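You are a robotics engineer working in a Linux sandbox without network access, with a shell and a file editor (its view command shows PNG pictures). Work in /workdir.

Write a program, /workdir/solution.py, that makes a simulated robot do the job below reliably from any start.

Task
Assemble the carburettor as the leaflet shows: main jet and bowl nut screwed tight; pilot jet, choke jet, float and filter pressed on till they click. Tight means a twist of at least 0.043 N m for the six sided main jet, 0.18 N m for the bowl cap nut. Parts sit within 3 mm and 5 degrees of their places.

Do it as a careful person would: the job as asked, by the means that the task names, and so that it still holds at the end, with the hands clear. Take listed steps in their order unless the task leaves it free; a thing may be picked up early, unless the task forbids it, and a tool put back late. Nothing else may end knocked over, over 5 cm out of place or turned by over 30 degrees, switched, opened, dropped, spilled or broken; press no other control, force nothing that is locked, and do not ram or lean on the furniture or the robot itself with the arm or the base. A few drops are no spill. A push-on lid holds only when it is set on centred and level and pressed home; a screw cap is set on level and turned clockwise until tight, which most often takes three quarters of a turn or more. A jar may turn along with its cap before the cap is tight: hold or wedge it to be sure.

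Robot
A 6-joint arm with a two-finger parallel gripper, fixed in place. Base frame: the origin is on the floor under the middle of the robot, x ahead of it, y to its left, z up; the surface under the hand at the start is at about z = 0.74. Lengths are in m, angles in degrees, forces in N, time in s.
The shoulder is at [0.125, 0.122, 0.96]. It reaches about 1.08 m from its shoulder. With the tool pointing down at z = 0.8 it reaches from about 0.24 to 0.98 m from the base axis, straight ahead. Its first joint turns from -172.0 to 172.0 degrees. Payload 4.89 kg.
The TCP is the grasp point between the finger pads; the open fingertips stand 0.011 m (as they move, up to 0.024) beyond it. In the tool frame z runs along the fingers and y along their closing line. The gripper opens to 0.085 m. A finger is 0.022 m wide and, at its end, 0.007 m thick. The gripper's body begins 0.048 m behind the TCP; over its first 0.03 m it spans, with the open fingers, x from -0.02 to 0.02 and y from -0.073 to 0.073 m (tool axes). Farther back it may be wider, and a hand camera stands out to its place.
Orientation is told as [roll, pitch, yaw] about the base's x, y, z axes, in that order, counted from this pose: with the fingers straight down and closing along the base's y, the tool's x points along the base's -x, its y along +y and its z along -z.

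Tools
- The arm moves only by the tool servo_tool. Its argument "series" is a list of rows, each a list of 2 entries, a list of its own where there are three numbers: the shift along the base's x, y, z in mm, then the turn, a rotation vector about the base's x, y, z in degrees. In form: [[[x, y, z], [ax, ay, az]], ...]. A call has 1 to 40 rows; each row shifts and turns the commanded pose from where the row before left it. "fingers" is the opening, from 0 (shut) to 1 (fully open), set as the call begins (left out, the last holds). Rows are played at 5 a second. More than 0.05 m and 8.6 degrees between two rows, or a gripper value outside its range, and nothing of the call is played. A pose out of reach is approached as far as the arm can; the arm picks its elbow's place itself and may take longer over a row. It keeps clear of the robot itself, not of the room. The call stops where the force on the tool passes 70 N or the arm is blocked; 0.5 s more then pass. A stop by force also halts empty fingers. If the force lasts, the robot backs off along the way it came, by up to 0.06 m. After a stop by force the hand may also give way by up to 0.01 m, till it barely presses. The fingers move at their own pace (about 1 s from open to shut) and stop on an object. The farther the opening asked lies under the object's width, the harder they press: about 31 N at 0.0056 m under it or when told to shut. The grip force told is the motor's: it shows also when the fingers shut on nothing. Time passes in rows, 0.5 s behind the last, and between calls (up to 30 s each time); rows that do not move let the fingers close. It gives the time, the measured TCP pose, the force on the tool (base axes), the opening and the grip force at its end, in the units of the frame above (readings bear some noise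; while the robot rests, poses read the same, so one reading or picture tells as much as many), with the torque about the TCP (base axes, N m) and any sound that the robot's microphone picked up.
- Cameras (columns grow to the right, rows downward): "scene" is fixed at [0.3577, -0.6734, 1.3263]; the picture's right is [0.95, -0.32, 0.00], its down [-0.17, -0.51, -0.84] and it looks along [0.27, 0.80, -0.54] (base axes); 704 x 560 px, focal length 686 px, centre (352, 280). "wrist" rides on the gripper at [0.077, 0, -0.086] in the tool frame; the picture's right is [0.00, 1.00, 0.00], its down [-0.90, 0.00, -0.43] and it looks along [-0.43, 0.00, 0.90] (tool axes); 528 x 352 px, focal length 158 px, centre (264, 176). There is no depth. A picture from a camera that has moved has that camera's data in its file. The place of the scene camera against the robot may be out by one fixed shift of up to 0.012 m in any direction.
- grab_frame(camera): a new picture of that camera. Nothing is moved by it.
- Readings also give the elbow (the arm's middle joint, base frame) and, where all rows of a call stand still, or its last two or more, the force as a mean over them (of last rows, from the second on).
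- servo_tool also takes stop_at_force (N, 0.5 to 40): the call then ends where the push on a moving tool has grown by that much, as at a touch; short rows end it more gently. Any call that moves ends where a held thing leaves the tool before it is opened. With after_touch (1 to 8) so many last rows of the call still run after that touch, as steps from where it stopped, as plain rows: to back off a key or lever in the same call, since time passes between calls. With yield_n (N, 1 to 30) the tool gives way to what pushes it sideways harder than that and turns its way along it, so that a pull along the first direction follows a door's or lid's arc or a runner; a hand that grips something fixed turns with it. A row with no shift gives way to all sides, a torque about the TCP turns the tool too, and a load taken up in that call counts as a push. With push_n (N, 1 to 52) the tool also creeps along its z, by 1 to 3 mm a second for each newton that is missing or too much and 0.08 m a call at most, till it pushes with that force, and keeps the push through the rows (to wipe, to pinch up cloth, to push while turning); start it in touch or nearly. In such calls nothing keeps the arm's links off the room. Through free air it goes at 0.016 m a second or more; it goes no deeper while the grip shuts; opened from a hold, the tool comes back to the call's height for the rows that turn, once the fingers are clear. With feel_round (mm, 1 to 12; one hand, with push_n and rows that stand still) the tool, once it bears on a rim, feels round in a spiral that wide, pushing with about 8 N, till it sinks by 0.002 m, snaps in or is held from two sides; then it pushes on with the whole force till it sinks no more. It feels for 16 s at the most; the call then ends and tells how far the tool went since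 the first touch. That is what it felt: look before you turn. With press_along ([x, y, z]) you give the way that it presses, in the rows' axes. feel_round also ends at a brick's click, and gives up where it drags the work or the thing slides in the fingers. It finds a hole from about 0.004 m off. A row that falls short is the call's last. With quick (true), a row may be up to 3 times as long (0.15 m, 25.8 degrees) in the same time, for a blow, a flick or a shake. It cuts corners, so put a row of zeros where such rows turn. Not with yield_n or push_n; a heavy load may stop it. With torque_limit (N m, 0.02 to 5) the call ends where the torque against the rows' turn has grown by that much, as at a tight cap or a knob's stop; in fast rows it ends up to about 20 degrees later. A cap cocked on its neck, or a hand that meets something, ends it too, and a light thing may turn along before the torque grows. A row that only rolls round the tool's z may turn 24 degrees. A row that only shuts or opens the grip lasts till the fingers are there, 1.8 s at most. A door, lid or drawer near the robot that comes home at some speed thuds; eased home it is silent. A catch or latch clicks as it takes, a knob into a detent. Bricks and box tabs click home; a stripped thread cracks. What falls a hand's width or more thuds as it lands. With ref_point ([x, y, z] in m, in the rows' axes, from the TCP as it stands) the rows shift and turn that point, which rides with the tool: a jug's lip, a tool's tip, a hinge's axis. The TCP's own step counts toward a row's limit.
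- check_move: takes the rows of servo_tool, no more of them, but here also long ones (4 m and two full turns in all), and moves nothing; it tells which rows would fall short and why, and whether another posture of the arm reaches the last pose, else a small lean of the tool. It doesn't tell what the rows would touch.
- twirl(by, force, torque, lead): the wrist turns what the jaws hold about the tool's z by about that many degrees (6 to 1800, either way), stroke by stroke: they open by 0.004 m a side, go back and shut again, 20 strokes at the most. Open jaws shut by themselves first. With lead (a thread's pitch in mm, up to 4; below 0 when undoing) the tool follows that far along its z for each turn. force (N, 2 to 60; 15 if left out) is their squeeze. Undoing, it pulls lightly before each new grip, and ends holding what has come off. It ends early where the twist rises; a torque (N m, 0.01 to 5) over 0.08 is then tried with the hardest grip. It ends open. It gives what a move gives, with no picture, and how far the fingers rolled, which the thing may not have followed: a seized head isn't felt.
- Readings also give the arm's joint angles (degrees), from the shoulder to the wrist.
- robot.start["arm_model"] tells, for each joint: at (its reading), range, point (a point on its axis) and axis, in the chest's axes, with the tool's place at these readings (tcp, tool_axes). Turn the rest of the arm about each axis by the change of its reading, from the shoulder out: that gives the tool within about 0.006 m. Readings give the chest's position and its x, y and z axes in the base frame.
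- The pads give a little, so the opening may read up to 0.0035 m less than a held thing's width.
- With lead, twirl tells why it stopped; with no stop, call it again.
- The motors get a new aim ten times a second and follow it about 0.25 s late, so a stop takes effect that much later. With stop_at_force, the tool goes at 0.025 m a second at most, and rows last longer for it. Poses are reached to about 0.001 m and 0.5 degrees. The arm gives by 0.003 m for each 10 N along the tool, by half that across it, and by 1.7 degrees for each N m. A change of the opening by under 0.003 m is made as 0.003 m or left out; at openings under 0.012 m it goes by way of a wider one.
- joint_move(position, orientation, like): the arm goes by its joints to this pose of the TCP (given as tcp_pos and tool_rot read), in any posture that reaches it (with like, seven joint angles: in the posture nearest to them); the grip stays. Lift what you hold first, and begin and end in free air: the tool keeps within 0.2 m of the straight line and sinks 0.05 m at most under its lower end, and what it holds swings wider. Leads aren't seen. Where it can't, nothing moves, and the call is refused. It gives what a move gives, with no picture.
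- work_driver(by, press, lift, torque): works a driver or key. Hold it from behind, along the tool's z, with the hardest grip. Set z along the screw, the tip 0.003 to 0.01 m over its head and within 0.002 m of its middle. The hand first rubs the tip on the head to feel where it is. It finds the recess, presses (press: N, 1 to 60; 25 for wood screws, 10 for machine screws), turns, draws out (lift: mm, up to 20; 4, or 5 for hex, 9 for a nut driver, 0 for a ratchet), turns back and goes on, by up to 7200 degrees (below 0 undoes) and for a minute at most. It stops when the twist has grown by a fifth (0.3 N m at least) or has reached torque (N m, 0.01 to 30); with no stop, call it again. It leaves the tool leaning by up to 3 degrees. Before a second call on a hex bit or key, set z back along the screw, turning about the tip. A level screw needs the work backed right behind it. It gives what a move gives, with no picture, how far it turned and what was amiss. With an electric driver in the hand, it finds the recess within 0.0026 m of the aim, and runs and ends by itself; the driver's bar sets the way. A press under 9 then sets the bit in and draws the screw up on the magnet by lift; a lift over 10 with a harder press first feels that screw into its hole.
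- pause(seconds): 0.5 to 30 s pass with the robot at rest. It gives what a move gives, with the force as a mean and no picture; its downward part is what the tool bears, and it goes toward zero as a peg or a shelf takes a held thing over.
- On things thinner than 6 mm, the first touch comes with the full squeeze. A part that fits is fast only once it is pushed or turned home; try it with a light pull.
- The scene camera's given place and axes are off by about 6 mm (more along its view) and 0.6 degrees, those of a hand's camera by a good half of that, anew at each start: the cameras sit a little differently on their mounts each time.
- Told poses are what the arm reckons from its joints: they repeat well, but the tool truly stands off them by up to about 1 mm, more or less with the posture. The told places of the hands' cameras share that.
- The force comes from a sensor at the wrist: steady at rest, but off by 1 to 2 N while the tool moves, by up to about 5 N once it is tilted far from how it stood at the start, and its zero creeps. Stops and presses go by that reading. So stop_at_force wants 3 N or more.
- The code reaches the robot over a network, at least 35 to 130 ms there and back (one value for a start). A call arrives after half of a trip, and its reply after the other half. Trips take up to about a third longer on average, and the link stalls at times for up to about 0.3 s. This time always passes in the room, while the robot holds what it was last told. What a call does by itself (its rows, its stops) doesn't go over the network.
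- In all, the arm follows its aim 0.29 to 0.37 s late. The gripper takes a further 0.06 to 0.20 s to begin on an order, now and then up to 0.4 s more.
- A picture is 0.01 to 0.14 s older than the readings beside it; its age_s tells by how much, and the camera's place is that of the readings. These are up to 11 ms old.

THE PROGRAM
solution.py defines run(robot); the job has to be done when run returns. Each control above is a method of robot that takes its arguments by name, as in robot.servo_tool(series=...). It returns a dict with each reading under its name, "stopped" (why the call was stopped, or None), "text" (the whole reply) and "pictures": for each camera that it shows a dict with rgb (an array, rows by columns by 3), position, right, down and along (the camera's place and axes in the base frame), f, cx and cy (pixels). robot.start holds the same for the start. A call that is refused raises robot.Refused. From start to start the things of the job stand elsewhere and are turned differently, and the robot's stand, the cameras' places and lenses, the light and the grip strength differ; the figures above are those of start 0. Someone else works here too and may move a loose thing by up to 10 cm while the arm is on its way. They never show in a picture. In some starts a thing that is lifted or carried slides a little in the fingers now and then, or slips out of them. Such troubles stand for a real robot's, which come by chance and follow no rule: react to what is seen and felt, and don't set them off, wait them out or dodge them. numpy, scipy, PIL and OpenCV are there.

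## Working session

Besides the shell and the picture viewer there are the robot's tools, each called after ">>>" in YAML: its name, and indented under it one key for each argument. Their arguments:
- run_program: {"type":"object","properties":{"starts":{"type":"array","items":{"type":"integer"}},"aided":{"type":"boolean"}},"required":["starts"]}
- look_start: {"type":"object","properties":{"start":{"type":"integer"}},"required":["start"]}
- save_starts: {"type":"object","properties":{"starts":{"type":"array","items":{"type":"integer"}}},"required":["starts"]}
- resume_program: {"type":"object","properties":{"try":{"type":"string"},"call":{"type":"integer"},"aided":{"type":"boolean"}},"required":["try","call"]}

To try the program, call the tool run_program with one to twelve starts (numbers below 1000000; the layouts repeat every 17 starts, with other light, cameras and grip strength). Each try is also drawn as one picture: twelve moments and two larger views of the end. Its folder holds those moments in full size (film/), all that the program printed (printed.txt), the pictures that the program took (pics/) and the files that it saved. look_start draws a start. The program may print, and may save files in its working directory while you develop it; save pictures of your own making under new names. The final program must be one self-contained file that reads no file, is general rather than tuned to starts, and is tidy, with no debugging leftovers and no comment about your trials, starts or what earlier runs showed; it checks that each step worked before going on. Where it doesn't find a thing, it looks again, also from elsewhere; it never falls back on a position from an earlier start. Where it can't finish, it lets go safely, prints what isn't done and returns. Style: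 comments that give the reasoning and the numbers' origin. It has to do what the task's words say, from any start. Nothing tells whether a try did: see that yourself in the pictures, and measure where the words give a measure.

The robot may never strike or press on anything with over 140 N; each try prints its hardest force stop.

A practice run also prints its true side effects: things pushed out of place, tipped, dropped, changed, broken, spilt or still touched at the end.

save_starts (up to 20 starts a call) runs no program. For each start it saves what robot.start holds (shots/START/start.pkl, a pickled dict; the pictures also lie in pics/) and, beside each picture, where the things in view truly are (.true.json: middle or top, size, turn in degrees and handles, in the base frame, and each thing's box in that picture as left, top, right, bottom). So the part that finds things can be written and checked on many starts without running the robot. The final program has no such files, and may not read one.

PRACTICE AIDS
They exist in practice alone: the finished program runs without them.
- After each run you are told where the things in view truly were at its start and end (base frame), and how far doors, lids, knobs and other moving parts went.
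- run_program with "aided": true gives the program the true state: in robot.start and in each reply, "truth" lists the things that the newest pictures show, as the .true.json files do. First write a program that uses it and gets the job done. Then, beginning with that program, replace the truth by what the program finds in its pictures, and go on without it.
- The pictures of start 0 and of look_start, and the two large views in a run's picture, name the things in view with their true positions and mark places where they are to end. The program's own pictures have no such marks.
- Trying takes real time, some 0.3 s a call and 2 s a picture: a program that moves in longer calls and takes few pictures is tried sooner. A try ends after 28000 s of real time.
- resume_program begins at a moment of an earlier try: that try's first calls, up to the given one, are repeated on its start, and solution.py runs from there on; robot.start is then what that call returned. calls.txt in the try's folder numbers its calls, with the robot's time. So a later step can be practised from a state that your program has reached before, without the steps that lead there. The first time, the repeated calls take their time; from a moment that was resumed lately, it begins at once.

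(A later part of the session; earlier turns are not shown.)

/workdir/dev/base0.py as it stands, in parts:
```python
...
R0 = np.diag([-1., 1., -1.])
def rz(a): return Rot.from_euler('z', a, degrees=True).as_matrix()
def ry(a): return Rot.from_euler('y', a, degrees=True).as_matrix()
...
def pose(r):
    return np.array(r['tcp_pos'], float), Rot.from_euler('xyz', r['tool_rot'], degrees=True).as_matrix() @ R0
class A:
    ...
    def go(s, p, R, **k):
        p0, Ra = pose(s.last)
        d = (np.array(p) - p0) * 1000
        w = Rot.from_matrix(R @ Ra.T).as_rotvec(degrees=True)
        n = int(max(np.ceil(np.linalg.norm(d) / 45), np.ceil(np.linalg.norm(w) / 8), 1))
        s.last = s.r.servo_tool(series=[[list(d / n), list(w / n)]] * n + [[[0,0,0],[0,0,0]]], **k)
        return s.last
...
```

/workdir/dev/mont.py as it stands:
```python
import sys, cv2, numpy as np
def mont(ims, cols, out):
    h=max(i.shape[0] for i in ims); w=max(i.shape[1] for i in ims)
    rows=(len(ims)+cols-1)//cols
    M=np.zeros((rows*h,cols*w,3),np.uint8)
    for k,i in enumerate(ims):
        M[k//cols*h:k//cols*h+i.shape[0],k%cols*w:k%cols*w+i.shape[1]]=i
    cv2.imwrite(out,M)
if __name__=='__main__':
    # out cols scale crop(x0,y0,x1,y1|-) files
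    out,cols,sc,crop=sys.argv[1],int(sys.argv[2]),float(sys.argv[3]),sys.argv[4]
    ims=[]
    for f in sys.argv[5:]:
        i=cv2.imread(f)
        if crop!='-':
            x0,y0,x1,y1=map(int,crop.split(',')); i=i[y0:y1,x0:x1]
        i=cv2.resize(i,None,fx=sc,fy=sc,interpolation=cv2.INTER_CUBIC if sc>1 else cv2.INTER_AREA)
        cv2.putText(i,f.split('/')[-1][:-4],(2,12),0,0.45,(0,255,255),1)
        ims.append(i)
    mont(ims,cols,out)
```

View /workdir/v/a.png

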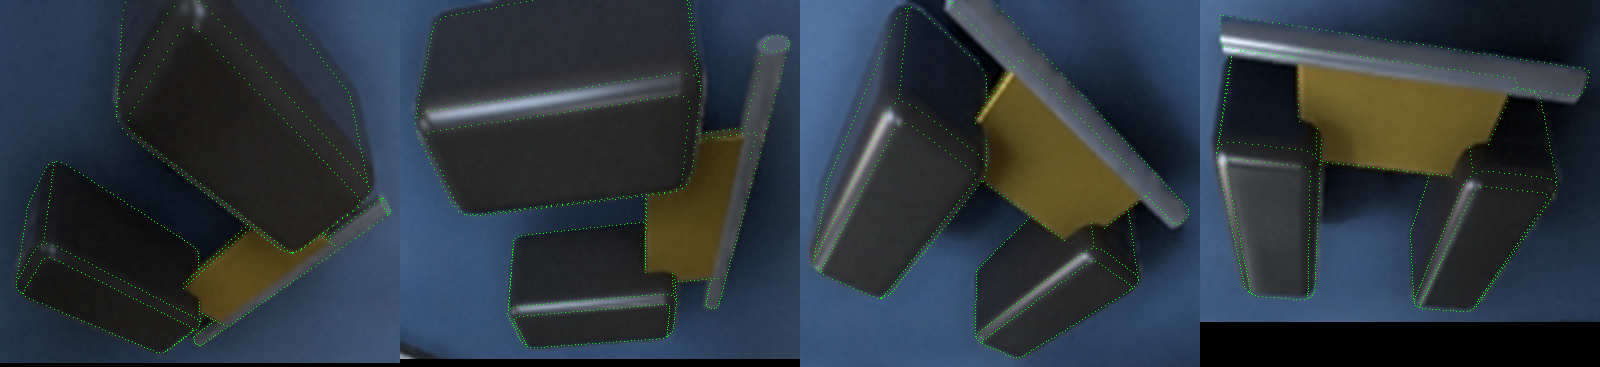

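```bash
cd /workdir
P=runs/004_start0/pics; python3 - <<'E'
import cv2,numpy as np
ims=[]
for i,x0 in (('016',366-90),('012',369-90),('021',368-90)):
    im=cv2.imread(f'/workdir/runs/004_start0/pics/{i}_scene.png')[330:500,x0:x0+180]
    im=cv2.resize(im,None,fx=3.4,fy=3.4,interpolation=cv2.INTER_CUBIC)
    for mm in range(-50,51,10):
        x=int((90+mm*1.633)*3.4); cv2.line(im,(x,570),(x,578),(0,255,255),1)
    for mm in range(0,91,10):
        y=int((488.5-330-mm*1.633)*3.4); cv2.line(im,(0,y),(12,y),(0,255,255),1); cv2.putText(im,str(mm),(14,y+4),0,.4,(0,255,255))
    ims.append(im)
cv2.imwrite('/workdir/v/a.png',np.hstack(ims))
E
```

```text
(no output)
```

View /workdir/v/a.png

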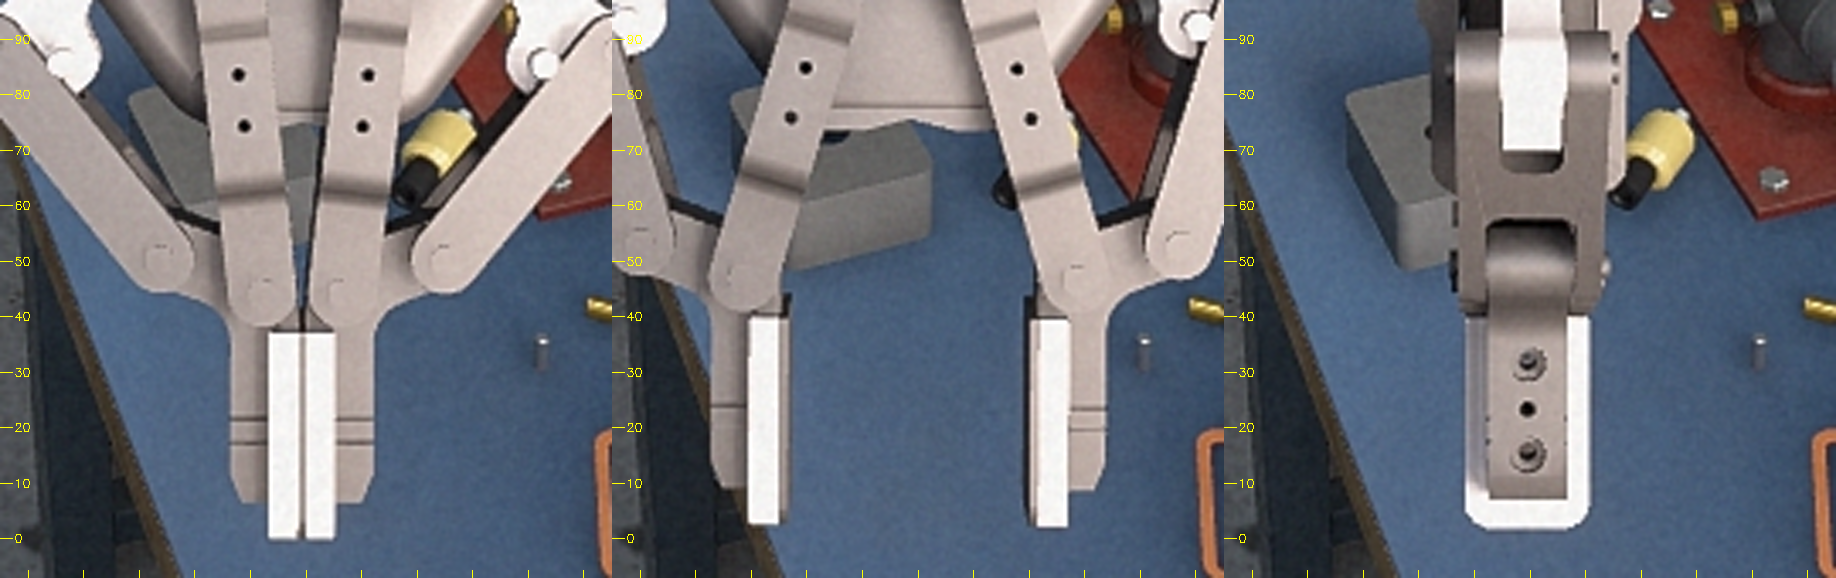

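```bash
cd /workdir
cat dev/base0.py > solution.py; cat >> solution.py <<'E'
def run(robot):
    a = A(robot)
    Z=[[0,0,0],[0,0,0]]
    rng=np.random.default_rng(0)
    for P0,R in (([560,200,900],R0),([660,0,900],rz(40)@ry(-45)@R0)):
        def sh(r):
            a.last=r
            w=Rot.from_matrix(pose(r)[1]@R.T).as_rotvec(degrees=True)
            return '%.0fs '%r['time']+' '.join('%4.1f'%v for v in np.array(r['tcp_pos'])*1000-P)+' ;'+' '.join('%4.1f'%v for v in w)
        def mv(d,w=(0,0,0),**k): return robot.servo_tool(series=[[list(d),list(w)],Z],**k)
        P=np.array(P0,float)
        print('go',sh(a.go(P/1000,R)))
        eul=Rot.from_matrix(R@R0.T).as_euler('xyz',degrees=True)
        for i in range(6):
            P=np.array(P0)+np.round(rng.uniform(-1,1,3)*(20 if i<2 else 1),1)
            try:
                r=robot.joint_move(position=list(P/1000),orientation=list(eul))
            except robot.Refused as e: print('ref',e); continue
            print('jm',sh(r),'|',sh(robot.pause(seconds=.5)),'|',sh(mv((0,0,-5),stop_at_force=5)),'|',sh(mv((0,0,-5),stop_at_force=5)))
    print(r['text'][-200:])
E
```

```text
(no output)
```

>>> run_program:
  starts: [0]

```text
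start 0: the program ran to its end; ended at 57 s after 50 calls; force stops 0; side effects: none; picture: runs/008_start0/film.png
truly, at the start (base frame, m): float needle middle [0.62, -0.171, 0.748], turned 69.0 degrees; emulsion tube middle [0.758, -0.099, 0.756], turned -44.0 degrees; bowl gasket middle [0.638, -0.254, 0.755], turned -113.0 degrees; drilled float bowl middle [0.547, -0.055, 0.756], turned 2.0 degrees; fibre washer middle [0.637, 0.098, 0.758], turned -92.0 degrees; pilot jet middle [0.654, -0.159, 0.744], turned -40.0 degrees; choke jet middle [0.608, -0.018, 0.745], turned -142.0 degrees; six sided main jet middle [0.716, 0.134, 0.744], turned -11.0 degrees; twin float middle [0.74, 0.241, 0.749], turned 53.0 degrees; bowl cap nut middle [0.725, -0.173, 0.751], turned -139.0 degrees; fuel filter middle [0.623, -0.069, 0.751], turned -137.0 degrees; ribbed board middle [0.638, -0.254, 0.747], turned -113.0 degrees; jet block middle [0.614, 0.144, 0.748], turned -92.0 degrees; peg block middle [0.74, -0.31, 0.748], turned -90.0 degrees
truly, at the end (base frame, m): float needle middle [0.62, -0.171, 0.748], turned 69.0 degrees; emulsion tube middle [0.758, -0.099, 0.756], turned -44.0 degrees; bowl gasket middle [0.638, -0.254, 0.755], turned -113.0 degrees; drilled float bowl middle [0.547, -0.055, 0.756], turned 2.0 degrees; fibre washer middle [0.637, 0.098, 0.758], turned -92.0 degrees; pilot jet middle [0.654, -0.159, 0.744], turned -40.0 degrees; choke jet middle [0.608, -0.018, 0.745], turned -142.0 degrees; six sided main jet middle [0.716, 0.134, 0.744], turned -11.0 degrees; twin float middle [0.74, 0.241, 0.749], turned 53.0 degrees; bowl cap nut middle [0.725, -0.173, 0.751], turned -139.0 degrees; fuel filter middle [0.623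, -0.069, 0.751], turned -137.0 degrees; jet block middle [0.614, 0.144, 0.748], turned -92.0 degrees; carburettor leaflet middle [0.904, 0.051, 0.873], turned -91.0 degrees; ribbed board middle [0.638, -0.254, 0.747], turned -113.0 degrees; peg block middle [0.74, -0.31, 0.748], turned -90.0 degrees
go 3s -0.7 -0.2 -0.1 ;-0.1 -0.0  0.1
jm 4s  0.0  0.2  0.0 ; 0.0  0.0  0.1 | 5s -0.1  0.2  0.0 ; 0.0  0.0  0.1 | 6s -0.2  0.3 -5.0 ; 0.0  0.0  0.1 | 7s -0.1  0.2 -10.2 ; 0.0  0.0  0.1
jm 8s  0.1 -0.1  0.6 ;-0.1 -0.1  0.1 | 9s  0.5 -0.3  0.5 ; 0.0  0.0  0.1 | 10s  0.4 -0.3 -5.0 ; 0.0  0.0  0.1 | 12s  0.4 -0.5 -10.2 ; 0.0  0.0  0.1
jm 12s  0.2  0.5  0.0 ;-0.0  0.1  0.1 | 14s  0.1  0.4  0.2 ; 0.0  0.0  0.1 | 15s  0.0 -0.4 -5.0 ; 0.0  0.0  0.1 | 16s -0.2  0.1 -10.2 ; 0.0  0.0  0.1
jm 17s  0.1 -0.5  0.0 ; 0.0  0.0  0.1 | 18s  0.2 -0.4  0.0 ; 0.0  0.0  0.1 | 19s  0.3 -0.4 -5.3 ; 0.0  0.0  0.1 | 20s  0.1 -0.4 -10.2 ; 0.0  0.0  0.1
jm 21s -0.0  0.1 -0.4 ; 0.0  0.0  0.1 | 22s  0.1  0.1 -0.5 ; 0.0  0.0  0.1 | 23s  0.1  0.2 -5.4 ; 0.0  0.0  0.1 | 24s -0.2  0.3 -9.8 ; 0.0  0.0  0.1
jm 26s  0.4  0.0 -0.2 ; 0.0  0.0  0.1 | 27s  0.4  0.0 -0.3 ; 0.0  0.0  0.1 | 28s -0.2  0.2 -5.3 ; 0.0  0.0  0.1 | 29s -0.3  0.1 -10.3 ; 0.0  0.0  0.1
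go 31s  0.0 -0.3  0.7 ; 0.1  0.0 -0.1
jm 32s -0.1  0.2  0.1 ; 0.1  0.0 -0.1 | 33s  0.0  0.1  0.3 ;-0.0  0.1 -0.1 | 34s -0.2 -0.2 -4.9 ;-0.0 -0.0 -0.2 | 36s -0.1  0.3 -10.4 ;-0.0  0.1 -0.1
jm 37s  0.1  0.1  0.1 ;-0.1  0.1 -0.2 | 38s -0.1  0.4  0.1 ; 0.1  0.0 -0.1 | 39s  0.1  0.4 -5.3 ;-0.0  0.1 -0.1 | 40s  0.1  0.1 -10.3 ;-0.0 -0.0 -0.2
jm 41s -0.2  0.2 -0.5 ;-0.0  0.1 -0.1 | 42s -0.2  0.2 -0.3 ; 0.1  0.0 -0.1 | 43s -0.2  0.4 -5.3 ; 0.1  0.0 -0.1 | 44s -0.2  0.1 -10.3 ; 0.1  0.0 -0.1
jm 45s  0.3  0.1 -0.1 ;-0.0  0.1 -0.1 | 46s  0.2  0.1 -0.1 ;-0.0  0.1 -0.1 | 48s  0.1  0.4 -4.9 ; 0.1  0.0 -0.1 | 49s  0.2  0.2 -10.1 ; 0.1  0.0 -0.1
jm 50s  0.4 -0.3  0.2 ; 0.1  0.0 -0.1 | 51s  0.4 -0.3  0.2 ; 0.1  0.0 -0.1 | 52s  0.4 -0.1 -4.9 ; 0.1  0.0 -0.1 | 53s  0.4 -0.1 -10.0 ; 0.1  0.0 -0.1
jm 54s  0.3 -0.5 -0.1 ;-0.0  0.1 -0.1 | 55s  0.3 -0.5 -0.1 ; 0.1  0.0 -0.1 | 56s -0.5 -0.1 -5.2 ; 0.1  0.0 -0.1 | 57s -0.5 -0.3 -10.3 ; 0.1  0.0 -0.1
force: 0.1
joint angles: [-29.3, 20.0, 0.0, 125.2, 164.8, 48.7, -61.7]
elbow: [0.19, -0.0649, 1.359]
chest position: [0.0, 0.0001, 0.96]
chest axes: [[1.0, 0.0, 0.0], [0.0, 1.0, 0.0], [0.0, 0.0, 1.0]]
```

```bash
cd /workdir && ls && wc -l src/* dev/*.py && cat src/a_geom.py
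```

```text
dev
pics
runs
shots
solution.py
src
start0
v
  157 src/a_geom.py
   54 dev/base0.py
   73 dev/fitlib.py
   31 dev/m1.py
   29 dev/m2.py
   16 dev/m3.py
   36 dev/m4.py
   16 dev/m5.py
   20 dev/mont.py
   12 dev/util.py
  444 total
import cv2
import numpy as np
from scipy import ndimage
from scipy.spatial import ConvexHull
from scipy.spatial.transform import Rotation

# ---------------------------------------------------------------------------
# Poses: 4 x 4 matrices, lengths in mm, angles in degrees.
# ---------------------------------------------------------------------------

def shift(x=0.0, y=0.0, z=0.0):
    T = np.eye(4)
    T[:3, 3] = x, y, z
    return T


def turn(x=0.0, y=0.0, z=0.0):
    """Rotation by the rotation vector (x, y, z)."""
    T = np.eye(4)
    T[:3, :3] = Rotation.from_rotvec([x, y, z], degrees=True).as_matrix()
    return T


def twist(v):
    """Pose from six numbers: a shift and a rotation vector."""
    return shift(*v[:3]) @ turn(*v[3:6])


def rotvec(T):
    return Rotation.from_matrix(T[:3, :3]).as_rotvec(degrees=True)


def inv(T):
    out = np.eye(4)
    out[:3, :3] = T[:3, :3].T
    out[:3, 3] = -T[:3, :3].T @ T[:3, 3]
    return out


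def apply(T, points):
    return np.asarray(points, float) @ T[:3, :3].T + T[:3, 3]


def heading(v):
    return np.degrees(np.arctan2(v[1], v[0]))


def wrap(angle, period=360.0):
    return (angle + period / 2) % period - period / 2


def norm(v):
    return np.linalg.norm(v, axis=-1)


# ---------------------------------------------------------------------------
# Shapes: every thing is a union of convex solids, each with a colour.
# ---------------------------------------------------------------------------

def box(x0, x1, y0, y1, z0, z1):
    return np.array([(x, y, z) for x in (x0, x1) for y in (y0, y1) for z in (z0, z1)], float)


def lathe(profile, x=0.0, y=0.0, sides=24):
    """Corners of an upright round (or six-sided) solid; profile is [(radius, z), ...]."""
    a = np.arange(sides) * 2 * np.pi / sides
    return np.vstack([np.c_[x + r * np.cos(a), y + r * np.sin(a), np.full(sides, z)]
                      for r, z in profile])


def rod(r, z0, z1, x=0.0, y=0.0, sides=24):
    return lathe([(r, z0), (r, z1)], x, y, sides)


def outline(hx, hy, r, steps=5):
    """Corners of a rectangle with half sides hx, hy and corner radius r."""
    a = np.linspace(0, np.pi / 2, steps)
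    quarter = np.c_[hx - r + r * np.cos(a), hy - r + r * np.sin(a)]
    return np.vstack([quarter, quarter[::-1] * (-1, 1), -quarter, quarter[::-1] * (1, -1)])


def slab(corners, z0, z1):
    return np.vstack([np.c_[corners, np.full(len(corners), z)] for z in (z0, z1)])


def ring(outer, inner, z0, z1):
    """A flat ring between two outlines, cut into convex pieces."""
    return [slab(np.array([outer[i - 1], outer[i], inner[i], inner[i - 1]]), z0, z1)
            for i in range(len(outer))]


class Shape:
    """Solids [(colour, corners), ...] with sample points along their edges."""

    def __init__(self, solids, spacing=1.0):
        self.solids = solids
        self.corners = np.vstack([c for _, c in solids])
        planes, ends, normals, owner, base = [], [], [], [], 0
        for k, (_, corners) in enumerate(solids):
            hull = ConvexHull(corners)
            planes.append(np.unique(hull.equations.round(5), axis=0))
            for i, (simplex, neighbours) in enumerate(zip(hull.simplices, hull.neighbors)):
                for m, j in enumerate(neighbours):
                    n1, n2 = hull.equations[i, :3], hull.equations[j, :3]
                    if j > i and n1 @ n2 < 0.9999:
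                        ends.append(base + np.delete(simplex, m))
                        normals.append((n1, n2))
                        owner.append(k)
            base += len(corners)
        self.first_plane = np.cumsum([0] + [len(p) for p in planes[:-1]])
        self.planes = np.vstack(planes)
        ends = np.array(ends)
        length = norm(self.corners[ends[:, 1]] - self.corners[ends[:, 0]])
        count = np.maximum(np.round(length / spacing), 1).astype(int)
        edge = np.repeat(np.arange(len(ends)), count)
        part = np.concatenate([(np.arange(n) + 0.5) / n for n in count])
        a, b = self.corners[ends[edge, 0]], self.corners[ends[edge, 1]]
        points = a + part[:, None] * (b - a)
        n1, n2 = np.array(normals)[edge].transpose(1, 0, 2)
        # A seam where two solids meet flush shows no edge.
        sharp = (n1 * n2).sum(1) < 0.8
        covered = (self.contains(points + 0.03 * n1 - 0.03 * n2)
                   | self.contains(points + 0.03 * n2 - 0.03 * n1))
        real = ~(sharp & covered & ~self.contains(points + 0.03 * (n1 + n2)))
        self.points, self.n1, self.n2, self.sharp = points[real], n1[real], n2[real], sharp[real]
        self.tangents = ((b - a) / length[edge, None])[real]
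        self.owner = np.array(owner)[edge][real]
        self.ends, self.part = ends[edge][real], part[real]

    def distances(self, points):
        """Signed distance of the points to each solid (too small beside its corners)."""
        return np.maximum.reduceat(points @ self.planes[:, :3].T + self.planes[:, 3],
                                   self.first_plane, axis=1)

    def contains(self, points):
        return self.distances(points).min(1) < 0

    def hides(self, points, eye):
        """Which points are hidden from the eye by one of the solids."""
        rays = eye - points
        rays /= norm(rays)[:, None]
        # The ray starts 0.4 mm out, and the solids are shrunk by 0.03 mm, so that
        # an edge isn't hidden by its own faces.
        height = (points + 0.4 * rays) @ self.planes[:, :3].T + self.planes[:, 3] + 0.03
        slope = rays @ self.planes[:, :3].T
        cross = -height / np.where(np.abs(slope) < 1e-9, 1e-9, slope)
        entering = slope <= -1e-9
        enter = np.maximum.reduceat(np.where(entering, cross, 0.0), self.first_plane, axis=1)
        leave = np.minimum.reduceat(np.where(entering, 1e9, cross), self.first_plane, axis=1)
        return (np.maximum(enter, 0) < leave).any(1)

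    def seen_edges(self, eye):
        """Indices of the edge samples that show from the eye (in the shape's frame)."""
        rays = eye - self.points
        front1, front2 = (rays * self.n1).sum(1) > 0, (rays * self.n2).sum(1) > 0
        index = np.flatnonzero((front1 != front2) | (front1 & self.sharp))
        return index[~self.hides(self.points[index], eye)]
```

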